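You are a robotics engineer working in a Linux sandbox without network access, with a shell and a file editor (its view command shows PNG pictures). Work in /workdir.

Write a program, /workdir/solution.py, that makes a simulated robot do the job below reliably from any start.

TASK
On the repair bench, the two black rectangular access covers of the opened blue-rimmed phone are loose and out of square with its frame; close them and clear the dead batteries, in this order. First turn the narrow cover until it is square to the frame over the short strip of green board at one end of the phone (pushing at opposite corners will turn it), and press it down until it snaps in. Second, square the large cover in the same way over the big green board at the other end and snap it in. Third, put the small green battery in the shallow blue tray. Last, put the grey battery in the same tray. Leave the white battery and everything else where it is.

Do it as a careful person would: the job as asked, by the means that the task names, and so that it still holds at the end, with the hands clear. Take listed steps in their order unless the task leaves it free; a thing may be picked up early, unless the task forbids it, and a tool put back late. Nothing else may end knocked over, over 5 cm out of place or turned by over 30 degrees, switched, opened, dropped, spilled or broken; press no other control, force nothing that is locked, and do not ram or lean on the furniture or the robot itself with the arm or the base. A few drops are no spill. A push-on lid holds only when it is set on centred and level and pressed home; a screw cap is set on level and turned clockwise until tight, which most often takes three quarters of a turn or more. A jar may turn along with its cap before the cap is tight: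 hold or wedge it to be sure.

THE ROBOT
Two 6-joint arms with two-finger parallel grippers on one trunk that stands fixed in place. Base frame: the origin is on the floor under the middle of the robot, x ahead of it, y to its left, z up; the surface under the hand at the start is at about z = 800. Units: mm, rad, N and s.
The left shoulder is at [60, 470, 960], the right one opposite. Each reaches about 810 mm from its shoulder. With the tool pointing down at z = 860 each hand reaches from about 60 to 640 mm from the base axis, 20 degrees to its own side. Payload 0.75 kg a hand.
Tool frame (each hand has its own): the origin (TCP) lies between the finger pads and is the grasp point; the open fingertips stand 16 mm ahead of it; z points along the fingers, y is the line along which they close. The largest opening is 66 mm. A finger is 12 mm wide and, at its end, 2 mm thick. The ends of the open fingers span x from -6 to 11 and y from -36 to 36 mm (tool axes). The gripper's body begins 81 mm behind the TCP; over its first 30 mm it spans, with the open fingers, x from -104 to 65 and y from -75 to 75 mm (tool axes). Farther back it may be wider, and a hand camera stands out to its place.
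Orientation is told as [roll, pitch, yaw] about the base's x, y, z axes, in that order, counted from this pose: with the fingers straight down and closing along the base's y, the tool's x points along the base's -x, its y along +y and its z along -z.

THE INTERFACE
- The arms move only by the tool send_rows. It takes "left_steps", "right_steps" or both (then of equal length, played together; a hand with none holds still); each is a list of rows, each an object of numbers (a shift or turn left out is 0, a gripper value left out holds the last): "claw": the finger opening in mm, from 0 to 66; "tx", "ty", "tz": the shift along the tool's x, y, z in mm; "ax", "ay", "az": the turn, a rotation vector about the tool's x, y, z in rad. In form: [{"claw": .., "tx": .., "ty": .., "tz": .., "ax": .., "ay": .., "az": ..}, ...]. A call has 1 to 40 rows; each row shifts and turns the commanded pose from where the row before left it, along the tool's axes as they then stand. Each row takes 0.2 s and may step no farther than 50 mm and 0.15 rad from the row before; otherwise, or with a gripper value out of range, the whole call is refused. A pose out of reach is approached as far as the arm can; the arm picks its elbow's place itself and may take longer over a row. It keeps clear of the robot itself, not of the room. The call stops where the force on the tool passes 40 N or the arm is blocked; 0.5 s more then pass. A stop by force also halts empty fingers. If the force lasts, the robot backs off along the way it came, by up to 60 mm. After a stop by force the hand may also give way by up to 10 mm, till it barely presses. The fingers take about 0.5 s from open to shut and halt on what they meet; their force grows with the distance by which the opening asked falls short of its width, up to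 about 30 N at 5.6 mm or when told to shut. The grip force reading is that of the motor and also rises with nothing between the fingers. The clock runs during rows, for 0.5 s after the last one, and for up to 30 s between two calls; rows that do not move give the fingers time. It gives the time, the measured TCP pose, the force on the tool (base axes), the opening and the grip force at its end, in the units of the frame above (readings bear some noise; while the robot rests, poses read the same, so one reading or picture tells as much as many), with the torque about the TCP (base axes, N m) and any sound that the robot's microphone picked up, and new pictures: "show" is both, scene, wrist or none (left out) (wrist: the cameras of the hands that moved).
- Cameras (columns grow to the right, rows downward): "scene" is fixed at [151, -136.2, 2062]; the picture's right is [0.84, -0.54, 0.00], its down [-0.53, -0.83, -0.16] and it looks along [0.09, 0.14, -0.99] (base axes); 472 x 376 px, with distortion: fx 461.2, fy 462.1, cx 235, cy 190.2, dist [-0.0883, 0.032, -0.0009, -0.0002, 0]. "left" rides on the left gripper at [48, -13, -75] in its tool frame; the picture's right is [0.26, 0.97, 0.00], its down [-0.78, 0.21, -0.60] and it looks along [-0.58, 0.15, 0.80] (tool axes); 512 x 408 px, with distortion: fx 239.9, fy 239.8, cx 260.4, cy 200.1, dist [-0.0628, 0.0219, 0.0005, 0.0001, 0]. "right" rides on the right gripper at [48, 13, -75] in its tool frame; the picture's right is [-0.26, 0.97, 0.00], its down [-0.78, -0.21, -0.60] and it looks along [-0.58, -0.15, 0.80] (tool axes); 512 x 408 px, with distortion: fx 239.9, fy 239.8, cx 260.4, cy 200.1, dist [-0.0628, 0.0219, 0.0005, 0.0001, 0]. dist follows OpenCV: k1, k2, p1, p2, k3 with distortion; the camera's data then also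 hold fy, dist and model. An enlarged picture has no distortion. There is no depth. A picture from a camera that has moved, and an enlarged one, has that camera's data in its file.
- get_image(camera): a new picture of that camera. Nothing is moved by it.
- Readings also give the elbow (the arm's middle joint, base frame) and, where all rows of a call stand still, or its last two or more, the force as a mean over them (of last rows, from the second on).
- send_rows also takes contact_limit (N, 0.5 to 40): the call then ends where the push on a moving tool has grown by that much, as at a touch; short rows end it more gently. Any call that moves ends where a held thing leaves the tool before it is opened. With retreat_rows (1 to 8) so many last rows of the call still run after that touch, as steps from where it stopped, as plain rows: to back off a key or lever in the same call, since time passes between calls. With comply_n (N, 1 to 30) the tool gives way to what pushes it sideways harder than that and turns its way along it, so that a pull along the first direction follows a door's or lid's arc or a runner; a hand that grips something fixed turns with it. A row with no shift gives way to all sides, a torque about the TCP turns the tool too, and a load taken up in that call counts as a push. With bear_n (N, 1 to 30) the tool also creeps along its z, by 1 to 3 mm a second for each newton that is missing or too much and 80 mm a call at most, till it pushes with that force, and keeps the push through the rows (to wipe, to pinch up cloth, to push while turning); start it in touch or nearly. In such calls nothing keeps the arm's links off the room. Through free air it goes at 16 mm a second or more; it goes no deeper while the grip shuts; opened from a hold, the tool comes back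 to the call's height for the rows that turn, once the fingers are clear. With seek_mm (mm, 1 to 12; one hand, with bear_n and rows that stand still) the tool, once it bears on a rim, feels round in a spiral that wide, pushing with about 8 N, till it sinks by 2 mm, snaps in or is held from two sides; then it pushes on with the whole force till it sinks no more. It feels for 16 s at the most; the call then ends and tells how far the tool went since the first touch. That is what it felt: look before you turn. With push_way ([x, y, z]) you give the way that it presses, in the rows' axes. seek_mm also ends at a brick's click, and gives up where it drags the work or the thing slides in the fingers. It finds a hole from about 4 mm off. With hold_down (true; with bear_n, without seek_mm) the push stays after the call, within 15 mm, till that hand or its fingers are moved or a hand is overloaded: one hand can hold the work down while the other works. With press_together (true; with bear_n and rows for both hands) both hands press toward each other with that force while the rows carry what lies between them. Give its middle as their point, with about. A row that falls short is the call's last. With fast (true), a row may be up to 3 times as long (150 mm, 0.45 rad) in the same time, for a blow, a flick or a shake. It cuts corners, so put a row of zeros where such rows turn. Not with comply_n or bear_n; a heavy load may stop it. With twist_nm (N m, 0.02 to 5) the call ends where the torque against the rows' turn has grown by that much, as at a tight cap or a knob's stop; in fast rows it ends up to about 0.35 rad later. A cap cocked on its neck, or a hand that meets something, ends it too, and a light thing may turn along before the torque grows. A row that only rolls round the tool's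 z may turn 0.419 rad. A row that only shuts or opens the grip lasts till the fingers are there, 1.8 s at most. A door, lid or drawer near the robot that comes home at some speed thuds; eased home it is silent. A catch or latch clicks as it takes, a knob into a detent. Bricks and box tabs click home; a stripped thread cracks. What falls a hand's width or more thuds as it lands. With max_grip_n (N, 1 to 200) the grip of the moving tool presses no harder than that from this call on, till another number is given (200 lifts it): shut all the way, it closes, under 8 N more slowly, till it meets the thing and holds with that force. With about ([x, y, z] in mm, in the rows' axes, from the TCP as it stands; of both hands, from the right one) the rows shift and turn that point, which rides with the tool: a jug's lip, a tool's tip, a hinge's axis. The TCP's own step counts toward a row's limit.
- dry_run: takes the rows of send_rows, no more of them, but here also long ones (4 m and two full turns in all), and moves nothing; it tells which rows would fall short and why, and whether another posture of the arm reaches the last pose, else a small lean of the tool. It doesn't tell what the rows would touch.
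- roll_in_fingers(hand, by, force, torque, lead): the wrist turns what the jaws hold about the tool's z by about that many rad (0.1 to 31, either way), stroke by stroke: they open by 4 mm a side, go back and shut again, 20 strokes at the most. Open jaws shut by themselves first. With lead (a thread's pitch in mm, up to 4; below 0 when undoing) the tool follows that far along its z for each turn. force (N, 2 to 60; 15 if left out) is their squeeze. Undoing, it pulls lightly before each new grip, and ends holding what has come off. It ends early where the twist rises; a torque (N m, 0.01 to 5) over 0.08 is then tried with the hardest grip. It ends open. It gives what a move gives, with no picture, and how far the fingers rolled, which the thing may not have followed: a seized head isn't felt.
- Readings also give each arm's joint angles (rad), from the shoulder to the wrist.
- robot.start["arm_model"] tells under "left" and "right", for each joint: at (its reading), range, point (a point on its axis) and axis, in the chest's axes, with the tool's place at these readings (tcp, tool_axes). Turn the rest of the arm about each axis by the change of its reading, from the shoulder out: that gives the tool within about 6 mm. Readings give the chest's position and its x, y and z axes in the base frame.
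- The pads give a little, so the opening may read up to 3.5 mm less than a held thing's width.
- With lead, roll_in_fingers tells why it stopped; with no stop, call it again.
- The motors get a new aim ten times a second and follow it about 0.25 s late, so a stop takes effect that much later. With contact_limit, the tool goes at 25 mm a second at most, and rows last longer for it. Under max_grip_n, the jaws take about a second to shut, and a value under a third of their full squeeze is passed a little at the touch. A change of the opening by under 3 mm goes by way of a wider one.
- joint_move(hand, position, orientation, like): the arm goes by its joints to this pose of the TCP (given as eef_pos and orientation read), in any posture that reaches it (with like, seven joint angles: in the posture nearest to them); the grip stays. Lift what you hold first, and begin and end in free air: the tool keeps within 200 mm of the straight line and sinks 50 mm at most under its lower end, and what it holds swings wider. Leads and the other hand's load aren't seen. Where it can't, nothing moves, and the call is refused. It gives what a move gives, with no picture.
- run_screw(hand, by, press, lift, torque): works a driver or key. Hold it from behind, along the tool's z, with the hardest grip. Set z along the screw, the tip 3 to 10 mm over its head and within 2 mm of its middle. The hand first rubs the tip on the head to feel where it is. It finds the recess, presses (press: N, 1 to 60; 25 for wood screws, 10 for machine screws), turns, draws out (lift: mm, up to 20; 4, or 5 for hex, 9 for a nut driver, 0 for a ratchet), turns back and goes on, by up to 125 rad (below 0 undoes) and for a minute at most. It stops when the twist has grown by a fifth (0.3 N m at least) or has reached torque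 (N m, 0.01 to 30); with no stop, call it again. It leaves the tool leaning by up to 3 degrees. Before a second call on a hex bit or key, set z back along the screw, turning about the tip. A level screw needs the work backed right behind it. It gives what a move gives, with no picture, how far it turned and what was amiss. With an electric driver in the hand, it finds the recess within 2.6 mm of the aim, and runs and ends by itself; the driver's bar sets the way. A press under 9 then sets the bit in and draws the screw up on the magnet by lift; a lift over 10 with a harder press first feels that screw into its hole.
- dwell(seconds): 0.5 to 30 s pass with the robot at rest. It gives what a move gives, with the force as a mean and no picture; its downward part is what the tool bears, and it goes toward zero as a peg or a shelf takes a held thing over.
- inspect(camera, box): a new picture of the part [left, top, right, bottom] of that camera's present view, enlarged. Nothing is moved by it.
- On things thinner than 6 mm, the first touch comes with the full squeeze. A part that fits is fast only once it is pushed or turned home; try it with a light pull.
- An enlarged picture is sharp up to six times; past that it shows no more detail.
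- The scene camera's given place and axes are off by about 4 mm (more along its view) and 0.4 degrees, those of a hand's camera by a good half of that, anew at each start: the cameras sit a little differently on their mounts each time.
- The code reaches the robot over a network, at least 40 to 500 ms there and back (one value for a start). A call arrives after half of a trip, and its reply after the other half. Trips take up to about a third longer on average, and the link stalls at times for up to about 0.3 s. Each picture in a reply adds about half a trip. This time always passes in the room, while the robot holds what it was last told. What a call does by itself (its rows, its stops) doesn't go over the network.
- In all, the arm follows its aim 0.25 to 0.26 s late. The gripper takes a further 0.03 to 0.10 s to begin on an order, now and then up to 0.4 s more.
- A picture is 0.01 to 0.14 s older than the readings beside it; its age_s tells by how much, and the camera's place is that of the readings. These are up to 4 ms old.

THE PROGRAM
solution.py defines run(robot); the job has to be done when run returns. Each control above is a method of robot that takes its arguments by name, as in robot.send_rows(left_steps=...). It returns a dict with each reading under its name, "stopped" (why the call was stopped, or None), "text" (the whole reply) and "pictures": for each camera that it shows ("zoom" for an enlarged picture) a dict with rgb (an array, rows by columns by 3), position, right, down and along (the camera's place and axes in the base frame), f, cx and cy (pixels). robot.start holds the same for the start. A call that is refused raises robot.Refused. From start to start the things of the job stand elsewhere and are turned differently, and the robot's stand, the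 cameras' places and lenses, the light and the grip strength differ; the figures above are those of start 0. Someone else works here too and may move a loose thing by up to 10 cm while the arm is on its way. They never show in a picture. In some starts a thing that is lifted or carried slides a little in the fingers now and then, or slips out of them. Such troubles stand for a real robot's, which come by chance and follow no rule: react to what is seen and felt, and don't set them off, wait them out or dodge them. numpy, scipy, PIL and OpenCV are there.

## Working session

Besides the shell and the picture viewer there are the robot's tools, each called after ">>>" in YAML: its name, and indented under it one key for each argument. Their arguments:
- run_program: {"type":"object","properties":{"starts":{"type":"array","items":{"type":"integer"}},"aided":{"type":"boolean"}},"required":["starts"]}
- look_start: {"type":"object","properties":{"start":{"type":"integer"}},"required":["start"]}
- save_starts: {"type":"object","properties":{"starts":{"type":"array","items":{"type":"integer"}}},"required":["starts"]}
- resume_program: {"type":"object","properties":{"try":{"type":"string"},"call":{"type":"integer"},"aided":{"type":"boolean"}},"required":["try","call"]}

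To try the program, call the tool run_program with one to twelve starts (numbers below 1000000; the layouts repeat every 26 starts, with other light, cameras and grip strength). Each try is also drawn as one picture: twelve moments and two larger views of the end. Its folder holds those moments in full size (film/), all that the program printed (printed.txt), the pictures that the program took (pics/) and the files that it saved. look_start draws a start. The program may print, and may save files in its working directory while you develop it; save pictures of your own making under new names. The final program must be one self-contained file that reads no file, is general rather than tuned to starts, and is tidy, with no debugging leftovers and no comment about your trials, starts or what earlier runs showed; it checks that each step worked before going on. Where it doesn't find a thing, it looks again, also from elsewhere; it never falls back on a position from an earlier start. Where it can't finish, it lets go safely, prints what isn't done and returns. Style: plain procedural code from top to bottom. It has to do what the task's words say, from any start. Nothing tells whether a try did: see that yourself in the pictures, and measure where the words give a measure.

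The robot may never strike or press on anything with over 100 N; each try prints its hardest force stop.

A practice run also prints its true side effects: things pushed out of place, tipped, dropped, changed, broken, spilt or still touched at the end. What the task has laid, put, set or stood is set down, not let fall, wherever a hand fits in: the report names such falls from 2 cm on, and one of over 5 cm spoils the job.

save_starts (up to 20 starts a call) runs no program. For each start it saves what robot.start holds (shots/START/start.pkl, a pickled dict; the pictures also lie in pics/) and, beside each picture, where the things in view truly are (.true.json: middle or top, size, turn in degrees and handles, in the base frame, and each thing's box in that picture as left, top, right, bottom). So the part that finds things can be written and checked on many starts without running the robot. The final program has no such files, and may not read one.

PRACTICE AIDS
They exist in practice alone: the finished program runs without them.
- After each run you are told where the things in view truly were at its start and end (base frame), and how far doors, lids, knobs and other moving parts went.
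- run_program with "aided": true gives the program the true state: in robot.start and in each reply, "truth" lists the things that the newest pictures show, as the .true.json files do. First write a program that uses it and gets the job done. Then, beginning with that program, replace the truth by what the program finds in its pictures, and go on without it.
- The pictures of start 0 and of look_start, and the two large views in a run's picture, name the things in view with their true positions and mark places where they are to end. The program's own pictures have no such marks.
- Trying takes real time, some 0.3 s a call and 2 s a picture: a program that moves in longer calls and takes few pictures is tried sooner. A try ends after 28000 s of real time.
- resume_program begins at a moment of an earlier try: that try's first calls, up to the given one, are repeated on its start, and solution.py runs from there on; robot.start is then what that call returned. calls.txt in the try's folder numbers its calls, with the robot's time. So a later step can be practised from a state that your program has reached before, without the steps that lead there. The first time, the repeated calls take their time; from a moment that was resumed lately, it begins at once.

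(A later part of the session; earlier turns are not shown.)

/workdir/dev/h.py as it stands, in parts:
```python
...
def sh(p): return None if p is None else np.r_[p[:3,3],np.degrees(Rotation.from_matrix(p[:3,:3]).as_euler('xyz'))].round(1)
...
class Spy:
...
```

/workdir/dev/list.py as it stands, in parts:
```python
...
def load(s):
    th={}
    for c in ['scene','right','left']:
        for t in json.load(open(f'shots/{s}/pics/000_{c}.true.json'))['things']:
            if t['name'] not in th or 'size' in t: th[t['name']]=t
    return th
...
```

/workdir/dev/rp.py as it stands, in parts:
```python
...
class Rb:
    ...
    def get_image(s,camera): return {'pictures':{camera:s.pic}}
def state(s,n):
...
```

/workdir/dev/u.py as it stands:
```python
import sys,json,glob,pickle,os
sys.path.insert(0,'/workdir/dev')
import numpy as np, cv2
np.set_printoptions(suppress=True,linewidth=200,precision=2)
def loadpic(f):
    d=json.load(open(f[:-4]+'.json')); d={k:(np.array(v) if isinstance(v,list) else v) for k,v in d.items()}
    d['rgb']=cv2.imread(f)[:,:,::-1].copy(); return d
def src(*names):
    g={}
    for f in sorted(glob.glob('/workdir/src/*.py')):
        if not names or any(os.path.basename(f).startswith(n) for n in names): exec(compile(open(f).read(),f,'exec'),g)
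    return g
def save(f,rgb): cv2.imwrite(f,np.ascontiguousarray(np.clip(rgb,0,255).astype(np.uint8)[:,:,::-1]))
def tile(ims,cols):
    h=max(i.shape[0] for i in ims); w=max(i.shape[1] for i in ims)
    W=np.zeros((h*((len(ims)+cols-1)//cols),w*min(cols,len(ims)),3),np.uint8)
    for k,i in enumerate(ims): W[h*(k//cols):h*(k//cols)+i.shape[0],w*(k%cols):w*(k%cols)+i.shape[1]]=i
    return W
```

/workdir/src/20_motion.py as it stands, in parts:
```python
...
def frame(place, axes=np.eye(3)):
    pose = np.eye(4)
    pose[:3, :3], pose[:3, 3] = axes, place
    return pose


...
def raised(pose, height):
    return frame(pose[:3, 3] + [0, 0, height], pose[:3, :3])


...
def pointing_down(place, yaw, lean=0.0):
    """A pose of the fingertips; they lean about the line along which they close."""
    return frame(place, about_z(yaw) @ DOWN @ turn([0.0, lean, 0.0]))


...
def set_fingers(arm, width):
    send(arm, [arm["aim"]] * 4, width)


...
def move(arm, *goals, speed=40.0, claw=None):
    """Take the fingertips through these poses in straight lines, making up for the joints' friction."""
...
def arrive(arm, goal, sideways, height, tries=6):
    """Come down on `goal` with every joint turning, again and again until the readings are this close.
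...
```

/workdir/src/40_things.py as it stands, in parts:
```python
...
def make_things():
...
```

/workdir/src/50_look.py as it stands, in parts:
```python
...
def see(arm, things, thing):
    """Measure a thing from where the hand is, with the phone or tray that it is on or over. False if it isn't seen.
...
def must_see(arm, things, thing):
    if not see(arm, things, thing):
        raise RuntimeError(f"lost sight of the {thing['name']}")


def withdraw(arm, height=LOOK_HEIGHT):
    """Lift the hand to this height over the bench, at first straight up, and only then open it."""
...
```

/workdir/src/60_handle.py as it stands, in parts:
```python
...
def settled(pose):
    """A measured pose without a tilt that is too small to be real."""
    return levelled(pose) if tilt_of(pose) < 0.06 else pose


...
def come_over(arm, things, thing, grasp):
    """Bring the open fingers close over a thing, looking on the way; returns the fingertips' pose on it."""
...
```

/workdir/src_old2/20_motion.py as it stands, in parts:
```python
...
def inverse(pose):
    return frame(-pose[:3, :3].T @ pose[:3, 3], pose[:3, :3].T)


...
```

View /workdir/dev/m.png

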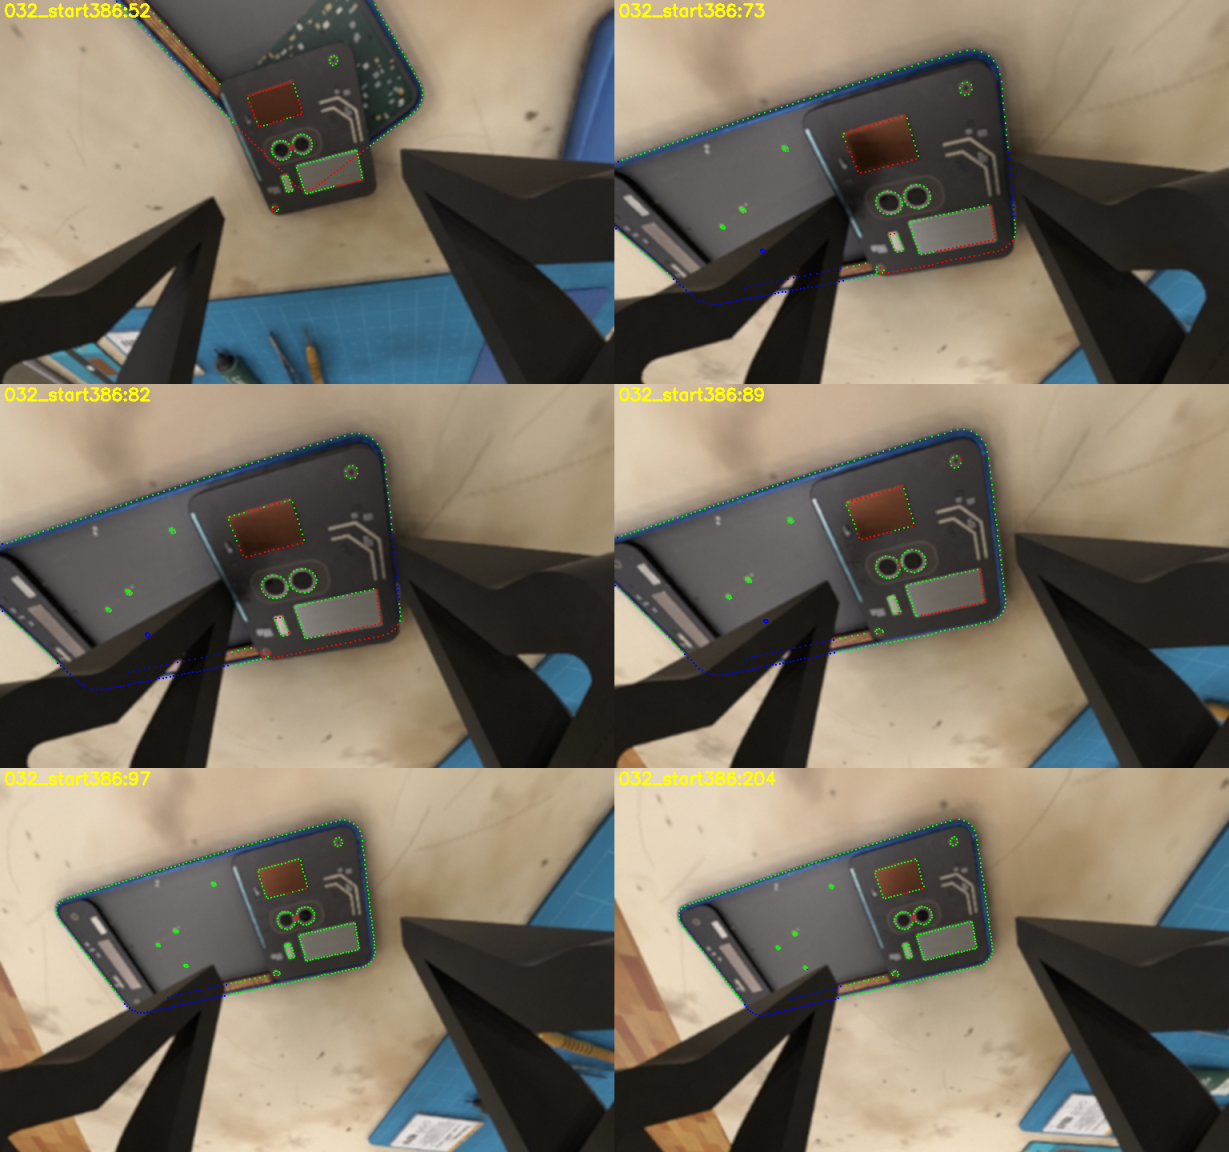

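```bash
cd /workdir; ls shots | head -3; f=$(ls shots/*/pics/*scene*.true.json | head -1); python3 -c "
import json,sys
d=json.load(open('$f'))
print(type(d)); print(json.dumps(d)[:1500])"; sed -n 86,98p runs/032_start386/calls.txt; cat dev/mk; cat dev/none.py; ls dev
```

```text
0
1
10
<class 'dict'>
{"time_s": 0.0, "things": [{"name": "blue opened phone", "centre": [371.0, -143.0, 804.0], "size": [74.0, 157.0, 7.0], "yaw": -90.0, "tilt": 0, "foot_top_z": [800.0, 807.0], "box": [293, 201, 327, 251]}, {"name": "old green battery", "centre": [284.0, -15.0, 802.0], "size": [44.0, 60.0, 5.0], "yaw": -110.0, "tilt": 0, "foot_top_z": [800.0, 805.0], "box": [241, 198, 258, 210]}, {"name": "shallow blue tray", "centre": [463.0, 74.0, 806.0], "size": [115.0, 135.0, 13.0], "yaw": -174.0, "tilt": 0, "foot_top_z": [800.0, 813.0], "box": [260, 115, 320, 174]}, {"name": "worn grey battery", "centre": [320.0, 174.0, 802.0], "size": [61.0, 73.0, 5.0], "yaw": -10.0, "tilt": 0, "foot_top_z": [800.0, 805.0], "box": [213, 127, 243, 157]}, {"name": "speaker cover", "centre": [322.0, -144.0, 806.0], "size": [69.0, 21.0, 4.0], "yaw": -124.0, "tilt": 0, "foot_top_z": [804.0, 808.0], "box": [291, 238, 294, 250]}, {"name": "board cover", "centre": [425.0, -159.0, 809.0], "size": [69.0, 58.0, 4.0], "yaw": -24.0, "tilt": 0, "foot_top_z": [807.0, 811.0], "box": [311, 209, 339, 233]}, {"name": "board brush", "centre": [620.0, 255.0, 807.0], "size": [12.0, 130.0, 15.0], "yaw": -90.0, "tilt": 0, "foot_top_z": [800.0, 815.0], "box": [280, 53, 319, 79]}, {"name": "blue back cover", "centre": [645.0, 0.0, 805.0], "size": [74.0, 157.0, 2.0], "yaw": -93.0, "tilt": 0, "foot_top_z": [804.0, 806.0], "box": [328, 110, 385, 156]}]}
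86 190.2 s send_rows
87 190.4 s get_image
88 192.7 s send_rows
89 192.8 s get_image
90 195.2 s send_rows
91 197.8 s send_rows
92 199.7 s send_rows
93 201.6 s send_rows
94 203.5 s send_rows
95 205.2 s send_rows
96 206.9 s send_rows
97 207.1 s get_image
98 215.2 s send_rows
#!/bin/bash
cd /workdir; cat src/*.py dev/h.py $1 > solution.py; python3 -m py_compile solution.py

AE.pkl
BA.pkl
COV.pkl
D.pkl
LAG.pkl
PV.pkl
REG_a.pkl
REG_b.pkl
S0.pkl
V.pkl
a1.py
a2.py
ba.py
ba2.py
d1.py
drop.py
e1.py
e2.py
e3.py
e4.py
e5.py
e6.py
e7.py
ed.py
f1.py
f2.py
f3.py
f4.py
g.pkl
h.py
k1.py
k2.py
k3.py
lag.py
lag2.py
lag3.py
lag4.py
lag5.py
last
left0.png
lg
lib0.py
list.py
m.png
m2.png
mk
mont.py
mos2.7.pkl
mos5.65.pkl
mv.py
mvt.py
none.py
o1.py
o2.py
o3.py
p1.py
p2.py
p3.py
p4.py
p5.py
p6.py
p7.py
p8.py
pr.py
r1.py
reg.py
reg2.py
right0.png
rp.py
scene0.png
seq.py
smoke.py
sum
sv.py
t1.py
t2.py
t3.py
t4.py
tl.py
tr.py
u.py
v1.py
v2.py
v3.py
v4.py
w1.py
w10.py
w11.py
w12.py
w2.py
w3.py
w4.py
w5.py
w6.py
w7.py
w8.py
w9.py
x.py
x1.py
x2.py
x3.py
x4.py
x5.py
x6.py
x7.py
```

```bash
cd /workdir; cat > dev/rs.py <<'E'
# usage: rs.py RUN CALL body.py : build a solution that goes on from the look at CALL of RUN
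import sys,pickle,glob,subprocess
d='/workdir/runs/'+sys.argv[1]; n=int(sys.argv[2])
b=[b for k,b in pickle.load(open(d+'/seen.pkl','rb')) if k==n][0]
code='''
def resumed(robot):
    G['robot']=Spy(robot)
    arm,th,name=pickle.loads(%r); arm['robot']=G['robot']; T=make_things()
    for k in th: T[k].update(th[k])
    return arm,T
'''%b+open(sys.argv[3]).read()
open('/workdir/dev/_rs.py','w').write(code)
subprocess.run(['dev/mk','dev/_rs.py'])
E
cat > dev/b1.py <<'E'
def run(robot):
    arm,T=resumed(robot); c=T['large']; must_see(arm,T,c)
    print('before',sh(inverse(T['phone']['pose']@c['seat'])@c['pose']),sh(T['phone']['pose']))
    grasp=pointing_down([0,0,0.5],0,0); come_over(arm,T,c,grasp)
    set_fingers(arm,22)
    tips=raised(settled(c['pose'])@grasp,c['size'][2])
    arrive(arm,tips,1.5,1.5,tries=3)
    way=-T['phone']['pose'][:3,1]*10
    move(arm,raised(tips,-2),speed=15); move(arm,raised(frame(way)@tips,-2),speed=15)
    print(G['robot'].last['text'])
    withdraw(arm); must_see(arm,T,c)
    print('after',sh(inverse(T['phone']['pose']@c['seat'])@c['pose']),sh(T['phone']['pose']),arm['snaps'])
E
python3 dev/rs.py 032_start386 97 dev/b1.py
```

```text
(no output)
```

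>>> resume_program:
  try: "032_start386"
  call: 97

```text
start 386: the program ran to its end; ended at 220 s after 12 calls; force stops 0; side effects: none; picture: runs/033_start386/film.png
truly, at the start (base frame, mm): blue opened phone middle [429.0, -106.0, 804.0], turned -61.0 degrees; old green battery middle [402.0, 136.0, 802.0], turned -102.0 degrees; shallow blue tray middle [511.0, 96.0, 806.0], turned -177.0 degrees; worn grey battery middle [418.0, 228.0, 802.0], turned 7.0 degrees; speaker cover middle [386.0, -130.0, 806.0], turned -96.0 degrees; board cover middle [484.0, -94.0, 809.0], turned 5.0 degrees; long tweezers middle [689.0, -153.0, 807.0], turned -88.0 degrees; board brush middle [670.0, 305.0, 807.0], turned -90.0 degrees; brass precision screwdriver middle [685.0, -129.0, 809.0], turned -94.0 degrees; new white battery middle [650.0, -270.0, 806.0], turned -90.0 degrees; blue back cover middle [695.0, 50.0, 805.0], turned -93.0 degrees; work board middle [715.0, -100.0, 802.0], turned -90.0 degrees; full glue tube middle [698.0, -205.0, 812.0], turned -90.0 degrees; iron cord middle [757.0, 203.0, 807.0]
truly, at the end (base frame, mm): blue opened phone middle [428.0, -108.0, 804.0], turned -62.0 degrees; old green battery middle [402.0, 136.0, 802.0], turned -102.0 degrees; shallow blue tray middle [511.0, 96.0, 806.0], turned -177.0 degrees; worn grey battery middle [418.0, 228.0, 802.0], turned 7.0 degrees; board cover middle [469.0, -86.0, 805.0], turned -61.0 degrees; speaker cover middle [370.0, -140.0, 805.0], turned -61.0 degrees; long tweezers middle [689.0, -153.0, 807.0], turned -88.0 degrees; brass precision screwdriver middle [685.0, -129.0, 809.0], turned -94.0 degrees; work board middle [715.0, -100.0, 802.0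], turned -90.0 degrees; new white battery middle [650.0, -270.0, 806.0], turned -90.0 degrees; blue back cover middle [695.0, 50.0, 805.0], turned -93.0 degrees; orange opening pick middle [799.0, -157.0, 804.0], turned -70.0 degrees; red probe lead middle [548.0, 559.0, 802.0]; replacement display middle [690.0, -365.0, 801.0], turned -90.0 degrees; black probe lead middle [576.0, 560.0, 802.0]; charging port board middle [810.0, 50.0, 805.0], turned -90.0 degrees
truly, parts that move: tool drawer slides from 0 (shut) to 340 (open) mm: 0 at the start, 0 to 0 on the way, 0 at the end
before [-0.4 -0.1  0.   0.  -0.   0.1] [ 426.2 -108.2  800.    -0.     0.   -61.3]
time_s: 216.2
left_eef_pos: [339.3, 420.6, 1041.8]
left_orientation: [-0.005, -0.009, -0.003]
left_contact_force: [0.7, 0.7, 0.9]
left_moment: [-0.01, 0.0, 0.03]
left_grip_width: 65.8
left_grip_force: 0.2
left_joint angles: [0.173, -0.253, 0.0, 1.904, 0.003, 1.482, 0.168]
left_elbow: [43.6, 472.8, 1265.7]
right_eef_pos: [464.2, -93.6, 823.7]
right_orientation: [-0.007, 0.07, -1.072]
right_contact_force: [21.7, 18.5, -2.6]
right_moment: [-0.17, 0.37, 0.06]
right_grip_width: 22.0
right_grip_force: 0.1
right_joint angles: [0.724, 0.848, 0.0, 1.03, 0.073, 1.255, 1.773]
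right_elbow: [257.0, -297.4, 1114.0]
right joints allow a turn about the tool's z of: [1.222, -4.712]
chest position: [0.0, -0.0, 960.0]
chest axes: [[1.0, 0.0, 0.0], [0.0, 1.0, 0.0], [0.0, 0.0, 1.0]]
after [-0.4  0.1  0.   0.  -0.   0.1] [ 424.5 -108.6  800.    -0.    -0.   -61.5] 0
```

```bash
cd /workdir; python3 - <<'E'
import pickle
R=pickle.load(open('runs/032_start386/rec.pkl','rb'))
calls=[R[i-1][1] for i in range(90,95)]
open('solution.py','w').write('''
def run(robot):
    for i,k in enumerate(%r,90):
        r=robot.send_rows(**k); print(i,r['time_s'],r['right_eef_pos'],r['right_contact_force'],r.get('heard'))
'''%calls)
for i in range(90,95): r=R[i-1][2]; print(i,r['time_s'],r['right_eef_pos'],r['right_contact_force'],r.get('heard'))
E
```

```text
90 195.2 [470.6, -87.3, 831.5] [4.4, 3.1, 4.3] None
91 197.8 [470.3, -87.7, 824.8] [-9.4, -10.0, 2.1] None
92 199.7 [470.2, -87.9, 823.1] [-9.5, -8.9, 9.9] None
93 201.6 [470.4, -87.9, 822.9] [5.6, 7.6, 19.9] None
94 203.5 [470.3, -88.0, 822.6] [7.6, 11.1, 25.1] None
```

>>> resume_program:
  try: "032_start386"
  call: 89

```text
start 386: the program ran to its end; ended at 201 s after 5 calls; force stops 0; side effects: blue phone board cover is still touched; picture: runs/034_start386/film.png
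truly, at the start (base frame, mm): blue opened phone middle [429.0, -106.0, 804.0], turned -61.0 degrees; old green battery middle [402.0, 136.0, 802.0], turned -102.0 degrees; shallow blue tray middle [511.0, 96.0, 806.0], turned -177.0 degrees; worn grey battery middle [418.0, 228.0, 802.0], turned 7.0 degrees; speaker cover middle [386.0, -130.0, 806.0], turned -96.0 degrees; board cover middle [484.0, -94.0, 809.0], turned 5.0 degrees; long tweezers middle [689.0, -153.0, 807.0], turned -88.0 degrees; board brush middle [670.0, 305.0, 807.0], turned -90.0 degrees; brass precision screwdriver middle [685.0, -129.0, 809.0], turned -94.0 degrees; new white battery middle [650.0, -270.0, 806.0], turned -90.0 degrees; blue back cover middle [695.0, 50.0, 805.0], turned -93.0 degrees; work board middle [715.0, -100.0, 802.0], turned -90.0 degrees; full glue tube middle [698.0, -205.0, 812.0], turned -90.0 degrees; iron cord middle [757.0, 203.0, 807.0]
truly, at the end (base frame, mm): blue opened phone middle [428.0, -107.0, 804.0], turned -61.0 degrees; old green battery middle [402.0, 136.0, 802.0], turned -102.0 degrees; shallow blue tray middle [511.0, 96.0, 806.0], turned -177.0 degrees; worn grey battery middle [418.0, 228.0, 802.0], turned 7.0 degrees; board cover middle [469.0, -84.0, 805.0], turned -60.0 degrees; speaker cover middle [370.0, -139.0, 805.0], turned -61.0 degrees; long tweezers middle [689.0, -153.0, 807.0], turned -88.0 degrees; brass precision screwdriver middle [685.0, -129.0, 809.0], turned -94.0 degrees; work board middle [715.0, -100.0, 802.0], turned -90.0 degrees; full glue tube middle [698.0, -205.0, 812.0], turned -90.0 degrees; blue back cover middle [695.0, 50.0, 805.0], turned -93.0 degrees; orange opening pick middle [799.0, -157.0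, 804.0], turned -70.0 degrees; red probe lead middle [548.0, 559.0, 802.0]; black probe lead middle [576.0, 560.0, 802.0]; charging port board middle [810.0, 50.0, 805.0], turned -90.0 degrees; screw dish middle [795.0, -260.0, 810.0], turned -90.0 degrees
truly, parts that move: tool drawer slides from 0 (shut) to 340 (open) mm: 0 at the start, 0 to 0 on the way, 0 at the end
90 192.5 [470.3, -87.6, 831.6] [-11.8, -10.0, 1.2] None
91 195.0 [470.8, -87.0, 826.5] [14.6, 11.7, 9.2] None
92 196.9 [471.3, -86.9, 825.3] [-16.4, -13.8, 10.5] None
93 198.8 [472.1, -87.6, 824.8] [9.2, 9.6, 20.8] None
94 200.7 [472.3, -88.4, 824.4] [18.6, 21.7, 22.8] None
```

```bash
cd /workdir; python3 - <<'E'
import pickle
R=pickle.load(open('runs/032_start386/rec.pkl','rb'))
calls=[(R[i-1][0],R[i-1][1]) for i in range(64,95)]
open('solution.py','w').write('''
def run(robot):
    for i,(n,k) in enumerate(%r,64):
        r=getattr(robot,n)(**k); q=r if n=='get_image' else robot.get_image(camera='right')
        t=q['truth']; t=t['things'] if isinstance(t,dict) else t
        print(i,r['time_s'],r.get('right_eef_pos'),r.get('heard'),q.get('heard'),[(x['centre'],x['yaw'],x['tilt'],x['foot_top_z']) for x in t if x['name']=='board cover'])
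'''%calls)
E
```

```text
(no output)
```

>>> resume_program:
  try: "032_start386"
  call: 63
  aided: true

```text
start 386: the program crashed; ended at 146 s after 5 calls; force stops 0; side effects: blue phone is still touched; blue phone board cover is still touched; picture: runs/035_start386/film.png
truly, at the start (base frame, mm): blue opened phone middle [429.0, -106.0, 804.0], turned -61.0 degrees; old green battery middle [402.0, 136.0, 802.0], turned -102.0 degrees; shallow blue tray middle [511.0, 96.0, 806.0], turned -177.0 degrees; worn grey battery middle [418.0, 228.0, 802.0], turned 7.0 degrees; speaker cover middle [386.0, -130.0, 806.0], turned -96.0 degrees; board cover middle [484.0, -94.0, 809.0], turned 5.0 degrees; long tweezers middle [689.0, -153.0, 807.0], turned -88.0 degrees; board brush middle [670.0, 305.0, 807.0], turned -90.0 degrees; brass precision screwdriver middle [685.0, -129.0, 809.0], turned -94.0 degrees; new white battery middle [650.0, -270.0, 806.0], turned -90.0 degrees; blue back cover middle [695.0, 50.0, 805.0], turned -93.0 degrees; work board middle [715.0, -100.0, 802.0], turned -90.0 degrees; full glue tube middle [698.0, -205.0, 812.0], turned -90.0 degrees; iron cord middle [757.0, 203.0, 807.0]
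truly, at the end (base frame, mm): blue opened phone middle [427.0, -107.0, 804.0], turned -61.0 degrees; old green battery middle [402.0, 136.0, 802.0], turned -102.0 degrees; shallow blue tray middle [511.0, 96.0, 806.0], turned -177.0 degrees; worn grey battery middle [418.0, 228.0, 802.0], turned 7.0 degrees; board cover middle [468.0, -81.0, 812.0], turned -61.0 degrees; speaker cover middle [370.0, -138.0, 805.0], turned -61.0 degrees; long tweezers middle [689.0, -153.0, 807.0], turned -88.0 degrees; brass precision screwdriver middle [685.0, -129.0, 809.0], turned -94.0 degrees; work board middle [715.0, -100.0, 802.0], turned -90.0 degrees; new white battery middle [650.0, -270.0, 806.0], turned -90.0 degrees; blue back cover middle [695.0, 50.0, 805.0], turned -93.0 degrees; orange opening pick middle [799.0, -157.0, 804.0], turned -70.0 degrees; red probe lead middle [548.0, 559.0, 802.0]; replacement display middle [690.0, -365.0, 801.0], turned -90.0 degrees; black probe lead middle [576.0, 560.0, 802.0]; charging port board middle [810.0, 50.0, 805.0], turned -90.0 degrees
truly, parts that move: tool drawer slides from 0 (shut) to 340 (open) mm: 0 at the start, 0 to 0 on the way, 0 at the end
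64 143.0 [469.6, -85.8, 825.7] None None [([469.0, -81.0, 813.0], -61.0, 3, [809.0, 817.0])]
65 145.8 [469.2, -85.8, 825.2] None None [([468.0, -81.0, 812.0], -61.0, 3, [808.0, 816.0])]
Traceback (most recent call last):
  File "solution.py", line 6, in run
    print(i,r['time_s'],r.get('right_eef_pos'),r.get('heard'),q.get('heard'),[(x['centre'],x['yaw'],x['tilt'],x['foot_top_z']) for x in t if x['name']=='board cover'])
            ~^^^^^^^^^^
KeyError: 'time_s'
```

```bash
cd /workdir; sed -i "s/r\['time_s'\]/r.get('time_s')/" solution.py
```

```text
(no output)
```

>>> resume_program:
  try: "032_start386"
  call: 63
  aided: true

```text
start 386: the program ran to its end; ended at 205 s after 56 calls; force stops 0; side effects: blue phone board cover is still touched; picture: runs/036_start386/film.png
truly, at the start (base frame, mm): blue opened phone middle [429.0, -106.0, 804.0], turned -61.0 degrees; old green battery middle [402.0, 136.0, 802.0], turned -102.0 degrees; shallow blue tray middle [511.0, 96.0, 806.0], turned -177.0 degrees; worn grey battery middle [418.0, 228.0, 802.0], turned 7.0 degrees; speaker cover middle [386.0, -130.0, 806.0], turned -96.0 degrees; board cover middle [484.0, -94.0, 809.0], turned 5.0 degrees; long tweezers middle [689.0, -153.0, 807.0], turned -88.0 degrees; board brush middle [670.0, 305.0, 807.0], turned -90.0 degrees; brass precision screwdriver middle [685.0, -129.0, 809.0], turned -94.0 degrees; new white battery middle [650.0, -270.0, 806.0], turned -90.0 degrees; blue back cover middle [695.0, 50.0, 805.0], turned -93.0 degrees; work board middle [715.0, -100.0, 802.0], turned -90.0 degrees; full glue tube middle [698.0, -205.0, 812.0], turned -90.0 degrees; iron cord middle [757.0, 203.0, 807.0]
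truly, at the end (base frame, mm): blue opened phone middle [428.0, -106.0, 804.0], turned -61.0 degrees; old green battery middle [402.0, 136.0, 802.0], turned -102.0 degrees; shallow blue tray middle [511.0, 96.0, 806.0], turned -177.0 degrees; worn grey battery middle [418.0, 228.0, 802.0], turned 7.0 degrees; board cover middle [469.0, -84.0, 805.0], turned -61.0 degrees; speaker cover middle [370.0, -138.0, 805.0], turned -61.0 degrees; long tweezers middle [689.0, -153.0, 807.0], turned -88.0 degrees; brass precision screwdriver middle [685.0, -129.0, 809.0], turned -94.0 degrees; work board middle [715.0, -100.0, 802.0], turned -90.0 degrees; full glue tube middle [698.0, -205.0, 812.0], turned -90.0 degrees; blue back cover middle [695.0, 50.0, 805.0], turned -93.0 degrees; red probe lead middle [548.0, 559.0, 802.0]; black probe lead middle [576.0, 560.0, 802.0]; charging port board middle [810.0, 50.0, 805.0], turned -90.0 degrees; tool drawer middle [487.0, 461.0, 669.0], slid to 0.0 (shut 0.0, open 340.0); iron cord middle [757.0, 203.0, 807.0]
truly, parts that move: tool drawer slides from 0 (shut) to 340 (open) mm: 0 at the start, 0 to 0 on the way, 0 at the end
2, -87.3, 824.2] None None [([467.0, -83.0, 811.0], -61.0, 2, [808.0, 815.0])]
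68 151.6 [468.9, -86.3, 824.2] None None [([468.0, -82.0, 811.0], -61.0, 3, [807.0, 815.0])]
69 154.4 [468.9, -87.0, 824.5] None None [([467.0, -82.0, 811.0], -61.0, 3, [808.0, 815.0])]
70 157.2 [469.9, -86.7, 824.3] None None [([469.0, -82.0, 811.0], -61.0, 3, [807.0, 815.0])]
71 160.0 [469.5, -86.6, 825.0] None None [([468.0, -82.0, 812.0], -61.0, 3, [808.0, 815.0])]
72 162.8 [468.4, -86.3, 824.7] None None [([467.0, -82.0, 812.0], -61.0, 2, [808.0, 815.0])]
73 None None None None [([467.0, -82.0, 812.0], -61.0, 2, [808.0, 815.0])]
74 165.9 [469.6, -86.8, 827.7] None None [([468.0, -82.0, 814.0], -61.0, 3, [811.0, 818.0])]
75 168.7 [469.1, -87.7, 825.0] None None [([468.0, -83.0, 812.0], -61.0, 2, [809.0, 815.0])]
76 171.5 [469.3, -87.1, 827.2] None None [([468.0, -82.0, 814.0], -61.0, 3, [810.0, 817.0])]
77 174.3 [470.0, -87.5, 827.2] None None [([468.0, -83.0, 811.0], -61.0, 2, [808.0, 814.0])]
78 177.1 [468.6, -86.6, 826.8] None None [([467.0, -82.0, 813.0], -61.0, 3, [810.0, 817.0])]
79 180.1 [470.0, -87.7, 825.7] None None [([468.0, -83.0, 811.0], -61.0, 2, [808.0, 815.0])]
80 None None None None [([468.0, -83.0, 811.0], -61.0, 2, [808.0, 815.0])]
81 183.2 [469.8, -86.6, 826.9] None None [([468.0, -81.0, 814.0], -61.0, 3, [810.0, 817.0])]
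82 None None None None [([468.0, -82.0, 813.0], -61.0, 3, [810.0, 817.0])]
83 185.7 [469.6, -86.8, 825.6] None None [([468.0, -82.0, 807.0], -61.0, 3, [804.0, 811.0])]
84 187.4 [470.4, -86.5, 841.5] None None [([468.0, -82.0, 807.0], -61.0, 3, [804.0, 811.0])]
85 189.0 [468.7, -87.5, 877.3] None None [([468.0, -82.0, 807.0], -61.0, 3, [804.0, 811.0])]
86 190.4 [471.6, -89.1, 865.4] None None [([468.0, -82.0, 807.0], -61.0, 3, [804.0, 811.0])]
87 None None None None [([468.0, -82.0, 807.0], -61.0, 3, [804.0, 811.0])]
88 192.7 [471.4, -86.6, 835.0] None None [([468.0, -82.0, 807.0], -61.0, 3, [804.0, 811.0])]
89 None None None None [([468.0, -82.0, 807.0], -61.0, 3, [804.0, 811.0])]
90 195.1 [470.6, -87.2, 831.8] None None [([468.0, -82.0, 807.0], -61.0, 3, [804.0, 811.0])]
91 197.9 [470.8, -87.2, 826.9] None None [([468.0, -82.0, 807.0], -61.0, 3, [804.0, 811.0])]
92 200.0 [471.0, -87.2, 825.1] None None [([469.0, -82.0, 806.0], -61.0, 3, [803.0, 810.0])]
93 202.2 [471.3, -87.6, 824.7] None None [([469.0, -82.0, 806.0], -61.0, 3, [802.0, 810.0])]
94 204.4 [471.2, -88.8, 822.9] snap None [([469.0, -84.0, 805.0], -61.0, 0, [803.0, 807.0])]
```

```bash
cd /workdir; python3 - <<'E'
import pickle
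R=pickle.load(open('runs/032_start386/rec.pkl','rb'))
calls=[R[i-1][1] for i in range(90,95)]
open('solution.py','w').write('''
import time
def tr(robot):
    q=robot.get_image(camera='right'); t=q['truth']; t=t['things'] if isinstance(t,dict) else t
    return q.get('heard'),'heard' in q['text'],[(x['centre'],x['tilt'],x['foot_top_z']) for x in t if x['name']=='board cover']
def run(robot):
    print(tr(robot))
    for i,k in enumerate(%r,90):
        r=robot.send_rows(**k); print(i,r['time_s'],r['right_eef_pos'][2],r['right_contact_force'][2],r.get('heard'),tr(robot))
        if i>91:
            time.sleep(6); print('  slept',tr(robot))
            r=robot.dwell(seconds=0.5); print('  dwell',r['right_eef_pos'][2],r.get('heard'))
'''%calls)
E
```

```text
(no output)
```

>>> resume_program:
  try: "032_start386"
  call: 89
  aided: true

```text
start 386: the program ran to its end; ended at 225 s after 17 calls; force stops 0; side effects: blue phone board cover is still touched; picture: runs/037_start386/film.png
truly, at the start (base frame, mm): blue opened phone middle [429.0, -106.0, 804.0], turned -61.0 degrees; old green battery middle [402.0, 136.0, 802.0], turned -102.0 degrees; shallow blue tray middle [511.0, 96.0, 806.0], turned -177.0 degrees; worn grey battery middle [418.0, 228.0, 802.0], turned 7.0 degrees; speaker cover middle [386.0, -130.0, 806.0], turned -96.0 degrees; board cover middle [484.0, -94.0, 809.0], turned 5.0 degrees; long tweezers middle [689.0, -153.0, 807.0], turned -88.0 degrees; board brush middle [670.0, 305.0, 807.0], turned -90.0 degrees; brass precision screwdriver middle [685.0, -129.0, 809.0], turned -94.0 degrees; new white battery middle [650.0, -270.0, 806.0], turned -90.0 degrees; blue back cover middle [695.0, 50.0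, 805.0], turned -93.0 degrees; work board middle [715.0, -100.0, 802.0], turned -90.0 degrees; full glue tube middle [698.0, -205.0, 812.0], turned -90.0 degrees; iron cord middle [757.0, 203.0, 807.0]
truly, at the end (base frame, mm): blue opened phone middle [428.0, -108.0, 804.0], turned -61.0 degrees; old green battery middle [402.0, 136.0, 802.0], turned -102.0 degrees; shallow blue tray middle [511.0, 96.0, 806.0], turned -177.0 degrees; worn grey battery middle [418.0, 228.0, 802.0], turned 7.0 degrees; board cover middle [469.0, -85.0, 805.0], turned -61.0 degrees; speaker cover middle [370.0, -139.0, 805.0], turned -61.0 degrees; long tweezers middle [689.0, -153.0, 807.0], turned -88.0 degrees; brass precision screwdriver middle [685.0, -129.0, 809.0], turned -94.0 degrees; work board middle [715.0, -100.0, 802.0], turned -90.0 degrees; full glue tube middle [698.0, -205.0, 812.0], turned -90.0 degrees; blue back cover middle [695.0, 50.0, 805.0], turned -93.0 degrees; red probe lead middle [548.0, 559.0, 802.0]; black probe lead middle [576.0, 560.0, 802.0]; charging port board middle [810.0, 50.0, 805.0], turned -90.0 degrees; screw dish middle [795.0, -260.0, 810.0], turned -90.0 degrees; tool drawer middle [487.0, 461.0, 669.0], slid to 0.0 (shut 0.0, open 340.0)
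truly, parts that move: tool drawer slides from 0 (shut) to 340 (open) mm: 0 at the start, 0 to 0 on the way, 0 at the end
(None, False, [([467.0, -82.0, 809.0], 5, [803.0, 814.0])])
90 192.8 831.5 1.2 None (None, False, [([467.0, -82.0, 809.0], 5, [803.0, 814.0])])
91 195.6 826.9 4.6 None (None, False, [([467.0, -82.0, 808.0], 1, [806.0, 811.0])])
92 197.8 825.1 10.2 None (None, False, [([468.0, -82.0, 807.0], 4, [802.0, 811.0])])
  slept (None, False, [([469.0, -82.0, 807.0], 4, [802.0, 811.0])])
  dwell 825.3 None
93 207.4 824.8 17.2 None (None, False, [([469.0, -82.0, 806.0], 3, [803.0, 810.0])])
  slept (None, False, [([469.0, -83.0, 805.0], 0, [803.0, 807.0])])
  dwell 823.1 None
94 217.1 822.8 23.6 None (None, False, [([469.0, -84.0, 805.0], 0, [803.0, 807.0])])
  slept (None, False, [([469.0, -85.0, 805.0], 0, [803.0, 807.0])])
  dwell 822.8 None
```

```bash
cd /workdir; cat src/45_fit.py; cat dev/pr.py; cat dev/tl.py; ls runs/037_start386/pics runs/036_start386/pics | head -60; nproc
```

```text
# ---------------------------------------------------------------- finding things in a view

# Doubts: how far a pose may be off, as three shifts (mm) and three turns (degrees) in base axes.
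FIXED = [0.001] * 6
LEVEL = [10, 10, 0.01, 0.01, 0.01, 6]
LOOSE = [5, 5, 4, 6, 6, 6]
HAND_CAMERA = np.array([0.01, 0.01, 5, 3, 3, 0.01])
SCENE_CAMERA = [0.01, 0.01, 5, 0.2, 0.2, 0.01]
# Sweeps: how far off an edge is looked for, round by round (pixels).
NARROW_SWEEP = (3.5, 3, 2.5, 2, 1.5, 1.5)
SWEEP = (7, 5, 4, 3, 2, 2, 1.5)
WIDE_SWEEP = (12, 9) + SWEEP
GLARE = 0.25  # how far bright areas may spread over their edges (pixels)
HALF_TURN = frame([0, 0, 0], about_z(np.pi))


def nudged(pose, change, pivot):
    """`pose` turned about `pivot` and shifted, both in base axes."""
    spin = turn(change[3:])
    return frame(spin @ (pose[:3, 3] - pivot) + pivot + change[:3], spin @ pose[:3, :3])


def colour_error(view, thing, seen):
    """How far the colours of a thing's patches are from the right ones; a hidden patch counts as middling."""
    errors = []
    for points, colour in thing["patches"]:
        points = apply(seen, points)
        rgb = np.log(sample(view["picture"]["rgb"], project(view["picture"], points))[in_view(view, points)] + 5.0)
        shades = np.outer(np.linspace(0.8, 2, 7), colour)
        errors.append(np.linalg.norm(np.median(rgb[:, 1:] - rgb[:, :1], axis=0) - shades, axis=1).min() if len(rgb) > 12 else 0.25)
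    return max(errors, default=0.0)


def fit(view, thing, guess, doubt, camera_doubt, reaches):
    """Adjust a thing's pose, and the camera's, until its model lies on edges at most `reaches` pixels away.

    Tells the share of the model that is "shown", and the share of that which the picture bears out ("match").
    """
    picture = view["picture"]
    images, walled = shades(picture, thing), thing["model"][:, 6] > 0
    doubts = np.r_[camera_doubt[:3], np.radians(camera_doubt[3:]), doubt[:3], np.radians(doubt[3:]), GLARE]
    camera, pose, change = view["pose"], guess, np.zeros(13)
    for reach in reaches:
        points, pixels, normals = edge_points(picture, inverse(camera) @ pose, thing["model"])
        visible = in_view(view, points[None])[0]
        offset, clear = np.where(walled, *(edge_offsets(image, pixels + change[12] * normals, normals, reach) for image in images))
        pull = np.stack([np.sum((project(picture, points + axis / 100) - pixels) * normals, 1) * 100 for axis in camera[:3, :3]], 1)
        points = apply(camera, points)
        slope = np.column_stack([-pull, np.cross(pull, points - view["pivot"]),
                                 pull, np.cross(points - guess[:3, 3], pull), np.ones(len(pull))])
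        step = np.zeros(13)
        for scale in (reach, reach / 2, reach / 3, reach / 3):
            robust = slope.T * clear * visible / reach ** 2 / (1 + ((offset - slope @ step) / scale) ** 2) ** 2
            step = np.linalg.solve(robust @ slope + np.diag(doubts ** -2), robust @ offset - change / doubts ** 2)
        change += step
        camera, pose = nudged(view["pose"], change[:6], view["pivot"]), nudged(guess, change[6:12], guess[:3, 3])
    match = np.sum(visible & (clear > 0.3) & (np.abs(offset) < 0.7 * reach)) / max(visible.sum(), 12)
    return {"camera": camera, "pose": pose, "shown": visible.mean(), "match": match,
            "colour": colour_error(view, thing, inverse(camera) @ pose)}


def merit(result):
    return result["match"] + 0.5 * result["shown"] - 0.5 * max(0.0, result["colour"] - 0.25)


def search(view, thing, guess, radius, degrees, cell, count=1):
    """The likeliest poses of a thing in the plane of `guess`, at most this far from it, best first."""
    picture, model = view["picture"], thing["model"]
    model = model[::max(1, len(model) // 90)]
    inner, edge = int(radius / cell), int(np.hypot(model[:, 0], model[:, 1]).max() / cell) + 2
    ticks = np.arange(-inner - edge, inner + edge + 1) * cell
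    grid = np.stack(np.broadcast_arrays(ticks[None, :], ticks[:, None], np.median(model[:, 2])), -1)
    points = apply(inverse(view["pose"]) @ guess, grid)
    plan = cv2.GaussianBlur(np.log(sample(shades(picture, thing)[0], project(picture, points)) + 20), (0, 0), 0.6)
    along_y, along_x = np.gradient(plan)
    strength, known = np.hypot(along_x, along_y), in_view(view, points)
    maps = []
    for angle in np.arange(24) * np.pi / 12:
        agree = (along_x * np.cos(angle) + along_y * np.sin(angle)) / (strength + 1e-6)
        score = np.clip(agree * 5 - 4, 0, 1) * np.clip(strength / 0.07, 0, 1)
        score = cv2.GaussianBlur(cv2.dilate(score.astype(np.float32), np.ones((2, 2), np.uint8)), (0, 0), 0.8)
        maps.append(np.where(known, score, 0.3).astype(np.float32))
    side, steps = 2 * inner + 1, int(np.radians(degrees) * edge / 1.5)
    yaws = np.arange(-steps, steps + 1) * 1.5 / edge
    scores = np.zeros((len(yaws), side, side), np.float32)
    for total, yaw in zip(scores, yaws):
        cells = np.ceil(model[:, :2] @ about_z(yaw)[:2, :2].T / cell).astype(int) + edge
        ways = np.round((np.arctan2(-model[:, 3], model[:, 4]) + yaw) * 12 / np.pi).astype(int) % 24
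        for (column, row), way in zip(cells, ways):
            total += maps[way][row:row + side, column:column + side]
    best, best_yaw, poses = scores.max(axis=0), scores.argmax(axis=0), []
    while len(poses) < count and best.max() > 0:
        row, column = np.unravel_index(best.argmax(), best.shape)
        poses.append(guess @ frame([(column - inner) * cell, (row - inner) * cell, 0], about_z(yaws[best_yaw[row, column]])))
        cv2.circle(best, (int(column), int(row)), 8, -1, -1)
    return poses


# the cover's measured pose before each press, and the outcome
import glob,re,sys
out=[]
for d in sorted(glob.glob('runs/*')):
    if int(d[5:8])<int(sys.argv[1]): continue
    try: L=open(d+'/log.txt').read().split('\n')
    except: continue
    last=None; held=None; cur=None
    for i,l in enumerate(L):
        if l.startswith('=='): cur=l.split()[1]
        m=re.search(r'rel \[([^\]]*)\]',l)
        if m:
            v=[float(x) for x in m.group(1).split()]
            if ' H ' in l: held=v
            else: last=v
        if 'push home' in l: out.append((d[14:],cur,held,last,'PUSH'))
        if 'press 6' in l:
            t=' '.join(L[i-2:i+4]); out.append((d[14:],cur,held,last,'20' if 'press 20' in t else '12' if 'press 12' in t else 'ok'))
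import numpy as np
for c in ('narrow','large'):
    A=np.array([o[3] for o in out if o[1]==c and o[4]=='ok']); H=np.array([o[2] for o in out if o[1]==c and o[4]=='ok'])
    print(c,len(A),'mean',A.mean(0).round(2),'sd',A.std(0).round(2),'max',np.abs(A).max(0),'\n   held',H.mean(0).round(2),H.std(0).round(2),np.abs(H).max(0),'diff sd',(A-H).std(0).round(2))
for o in out:
    if o[4]!='ok': print(o)
# trace the loose fits of looks
from rp import *
g=see.__globals__; old=g['fit']
def f(view,thing,guess,doubt,cd,re):
    r=old(view,thing,guess,doubt,cd,re)
    if thing['base']: print('   ',thing['name'][:5],'L' if doubt[2]>1 else 'flat',sh(r['pose']),'%.2f/%.2f/%.2f'%(r['match'],r['shown'],r['colour']))
    return r
g['fit']=f
for a in sys.argv[1:]:
    s,n=a.split(':'); arm,T,t=state(s,int(n)); print(a); see(arm,T,t); print('  =>',sh(t['pose']))
runs/036_start386/pics:
083_right.json
083_right.png
085_right.json
085_right.png
087_right.json
087_right.png
088_right.json
088_right.png
091_right.json
091_right.png
093_right.json
093_right.png
095_right.json
095_right.png
098_right.json
098_right.png
100_right.json
100_right.png
102_right.json
102_right.png
103_right.json
103_right.png
106_right.json
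106_right.png
108_right.json
108_right.png
110_right.json
110_right.png
112_right.json
112_right.png
115_right.json
115_right.png
117_right.json
117_right.png
118_right.json
118_right.png
120_right.json
120_right.png
121_right.json
121_right.png
123_right.json
123_right.png
126_right.json
126_right.png
128_right.json
128_right.png
130_right.json
130_right.png
131_right.json
131_right.png
133_right.json
133_right.png
134_right.json
134_right.png
136_right.json
136_right.png
139_right.json
139_right.png
141_right.json
2
```

```bash
cd /workdir; cat > dev/fl.py <<'E'
# free fits of covers at the looks just before and after a press
from rp import *
import re
g=see.__globals__; old=g['best_fit']; LAST={}
def bf(view,thing,guesses,doubt,cd,re_):
    r=old(view,thing,guesses,doubt,cd,re_)
    if thing['base'] and doubt[2]>1 and r: LAST[thing['name']]=r
    return r
g['best_fit']=bf
def one(s,n,pic=None):
    arm,T,t=state(s,n)
    if pic: arm['robot']=Rb(loadpic(pic))
    LAST.clear(); see(arm,T,t); seat=inverse(T['phone']['pose']@t['seat'])
    return t['name'][:5],sh(seat@LAST[t['name']]['pose']),sh(seat@t['pose'])
if sys.argv[1]=='c':
    f=sorted(glob.glob('runs/037_start386/pics/*.png'),key=lambda x:int(os.path.basename(x).split('_')[0])); f=[x for x in f if '/000_' not in x]
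    print('037',one('032_start386',89,f[0]))
    f=sorted(glob.glob('runs/036_start386/pics/*.png'),key=lambda x:int(os.path.basename(x).split('_')[0])); f=[x for x in f if '/000_' not in x]
    print('036 87',one('032_start386',87,f[87-64])); print('036 89',one('032_start386',89,f[89-64]))
    for n in (87,89,97,99,101,103): print(n,one('032_start386',n))
else:
  for d in sorted(glob.glob('runs/03[01]_*')):
    L=open(d+'/log.txt').read().split('\n'); looks=[(i,int(l.split()[0])) for i,l in enumerate(L) if re.match(r'\s+\d+ [rl] ',l)]
    for i,l in enumerate(L):
        if 'press 6' in l:
            a=[n for j,n in looks if j<i][-1]; b=[n for j,n in looks if j>i][0]
            print(d[14:],*one(d[5:],a)[:2],'after',*one(d[5:],b)[1:],flush=True)
E
python3 dev/fl.py c; python3 dev/fl.py a
```

```text
037 ('large', array([-2.6, -1.2,  3.8, -2.8,  2.2,  0.4]), array([-2.6, -1.2,  3.8, -2.8,  2.2,  0.4]))
036 87 ('large', array([-2.2,  0.1,  2. ,  0.1,  0.8,  0.2]), array([-1.5, -0.3,  0. ,  0. , -0. ,  0.2]))
036 89 ('large', array([-2.5,  0.3,  2.4,  0.2,  1.2,  0.4]), array([-1.3, -0.3,  0. , -0. , -0. ,  0.2]))
87 ('large', array([-0.1, -0.1,  0.9,  0.4, -1.4,  0.4]), array([ 0.1, -0.2,  0. , -0. , -0. ,  0.1]))
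89 ('large', array([-0.2,  0. ,  1. ,  0.1, -1.1,  0.3]), array([ 0.2, -0.2, -0. , -0. ,  0. ,  0.1]))
97 ('large', array([-0.4, -0.1,  0.1,  0. , -0.9,  0.2]), array([-0.4, -0.1,  0. ,  0. , -0. ,  0. ]))
99 ('large', array([ 0.5, -0.2,  0.3,  0.9, -1.2, -0.1]), array([ 0.4, -0.2, -0. ,  0. ,  0. ,  0. ]))
101 ('large', array([-0.3, -0.2, -0.3,  0.4, -1.2,  0.3]), array([-0.4, -0.1,  0. , -0. , -0. ,  0.1]))
103 ('large', array([-0.4, -0.1, -0.2,  0.2, -1.2,  0.3]), array([-0.5, -0. ,  0. , -0. , -0. ,  0.1]))
372 narro [ 0.5  0.1  1.8  1.  -1.3  0.3] after [ 0.4  0.1  0.9  0.5 -0.9  0.3] [ 0.2  0.1  0.  -0.   0.   0.4]
372 large [ 0.1 -0.   0.3 -0.5 -0.3 -0.5] after [ 0.  -0.1 -0.3 -0.7  0.3 -0.6] [-0.1 -0.1 -0.   0.  -0.  -0.4]
373 narro [ 0.1  0.2 -0.2  0.6  0.2 -0. ] after [ 0.1  0.1 -0.8  0.  -0.6 -0.1] [ 0.4 -0.  -0.  -0.  -0.  -0. ]
373 large [-0.3  0.   0.8  0.3 -0.3  0.5] after [-0.8 -0.1  0.6  0.8  0.2  0.5] [-0.6 -0.2  0.   0.  -0.   0.3]
378 narro [-0.3  0.2 -0.1  1.4  1.6 -0.3] after [ 0.3 -0.1 -0.1  0.3  0.4 -0.1] [ 0.4 -0.1  0.  -0.   0.  -0.2]
378 large [-1.  -0.1  2.6  0.3  2.3  0.8] after [-0.5 -0.2  0.3  0.3 -0.9  0.3] [-0.4 -0.2  0.   0.  -0.   0.1]
380 narro [ 0.  -0.3 -0.1  0.8  0.8  0.2] after [ 0.2 -0.1 -0.2 -0.3  0.5  0.2] [ 0.3 -0.1  0.  -0.   0.   0.1]
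380 large [-0.  -0.2  0.4  0.1  0.2 -0.1] after [ 0.1 -0.2 -1.   0.2 -0.2 -0. ] [-0.2 -0.1 -0.  -0.   0.  -0. ]
381 narro [ 0.2 -0.3  0.7  1.3 -0.2  0.3] after [ 0.2 -0.1 -0.2  0.5 -0.2 -0.1] [ 0.3 -0.2  0.  -0.   0.  -0.1]
381 large [-0.2 -0.1  0.5  0.5 -0.9 -0.1] after [-0.1 -0.1 -0.7  0.2 -1.  -0. ] [-0.3 -0.1 -0.   0.  -0.  -0.1]
382 narro [-0.5  0.1  1.2 -0.1  0.  -0.5] after [-0.5  0.2  0.6 -0.6  0.4 -0.4] [-0.4  0.2  0.  -0.   0.  -0.4]
382 large [-0.6 -0.3  2.  -1.9  0.3  0.1] after [-0.2  0.1 -0.8 -1.2 -3.  -0.5] [-0.4  0.1  0.  -0.  -0.  -0.4]
384 narro [-0.3  0.1 -1.   0.7  1.2  0.5] after [ 0.   0.2 -0.8  0.1 -0.4  0.3] [ 0.3  0.1 -0.   0.  -0.   0.4]
384 large [-0.3 -0.1  0.9 -0.1 -0.4  0. ] after [-0.6 -0.1 -0.1  0.3 -0.5  0.3] [-0.6 -0.1  0.   0.  -0.   0.2]
385 narro [ 0.3 -0.   0.1  1.1  1.1  0.3] after [ 0.4 -0.2 -0.   0.2  0.4  0.2] [ 0.4 -0.2  0.  -0.   0.   0.2]
385 large [0.3 0.1 0.6 0.8 0.3 0.2] after [ 0.5 -0.1  0.3  0.3 -0.1  0.3] [ 0.4 -0.1 -0.  -0.   0.   0.3]
364 narro [-0.3  0.1  0.4  1.6  0.4  0.6] after [ 0.4 -0.2  0.   0.7 -0.5 -0.2] [ 0.4 -0.2  0.   0.   0.  -0.2]
364 large [-0.3  0.   1.   0.5  0.5 -0.1] after [ 0.1 -0.3 -1.   0.6 -0.7 -0. ] [-0.2 -0.2 -0.   0.  -0.  -0.1]
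379 narro [-0.3  0.3 -0.5  1.4  1.2  0.1] after [ 0.3  0.  -0.1  0.5 -0.3  0.1] [ 0.3 -0.   0.  -0.   0.   0.1]
379 large [-0.9  0.2  1.1  0.   0.4 -0.5] after [-0.6 -0.2 -0.2  0.5  0.1  0. ] [-0.7 -0.2  0.   0.  -0.  -0.1]
386 narro [-0.3 -0.   0.4  1.7  1.3  0.4] after [ 0.5 -0.2  0.5  0.9  0.   0.3] [ 0.3 -0.2 -0.   0.   0.   0.4]
386 large [-0.5 -0.3  1.2  0.8 -1.   0.2] after [-0.3 -0.2 -0.3  0.5 -1.4  0.2] [-0.4 -0.2  0.  -0.  -0.  -0. ]
387 narro [ 0.1  0.   0.7  1.2 -0.3  0.2] after [ 0.2 -0.1 -0.5  0.4 -0.2  0.2] [ 0.3 -0.2 -0.   0.   0.   0.2]
387 large [ 1.8  2.1  4.1  1.  -0.9  0.5] after [ 4.6  8.2  4.6  0.7 -0.3  2.2] [4.3 8.5 3.4 0.  0.  2.3]
387 large [-0.2 -0.3  0.4  0.8 -1.1  0.1] after [ 0.1 -0.3 -0.8  0.8 -1.7  0.2] [-0.1 -0.2 -0.   0.  -0.   0.1]
388 narro [ 0.3  0.1  1.   0.6 -1.   0. ] after [ 0.5  0.1  0.3  0.5 -0.8  0.1] [ 0.4  0.1  0.  -0.  -0.   0.1]
388 large [ 0.  -0.3  0.2 -0.2 -0.2 -0.2] after [ 0.4 -0.2 -1.2 -1.   0.3 -0.3] [-0.  -0.  -0.  -0.   0.  -0.1]
389 narro [ 0.6 -0.3  0.9  1.1  0.   0.3] after [ 0.3 -0.2  0.1  0.3 -0.1  0.2] [ 0.3 -0.2  0.  -0.   0.   0.2]
389 large [ 0.1  0.1  0.7  0.6 -0.   0. ] after [ 0.  -0.1 -0.6  0.7 -0.2  0.1] [-0.1 -0.  -0.  -0.   0.   0. ]
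```

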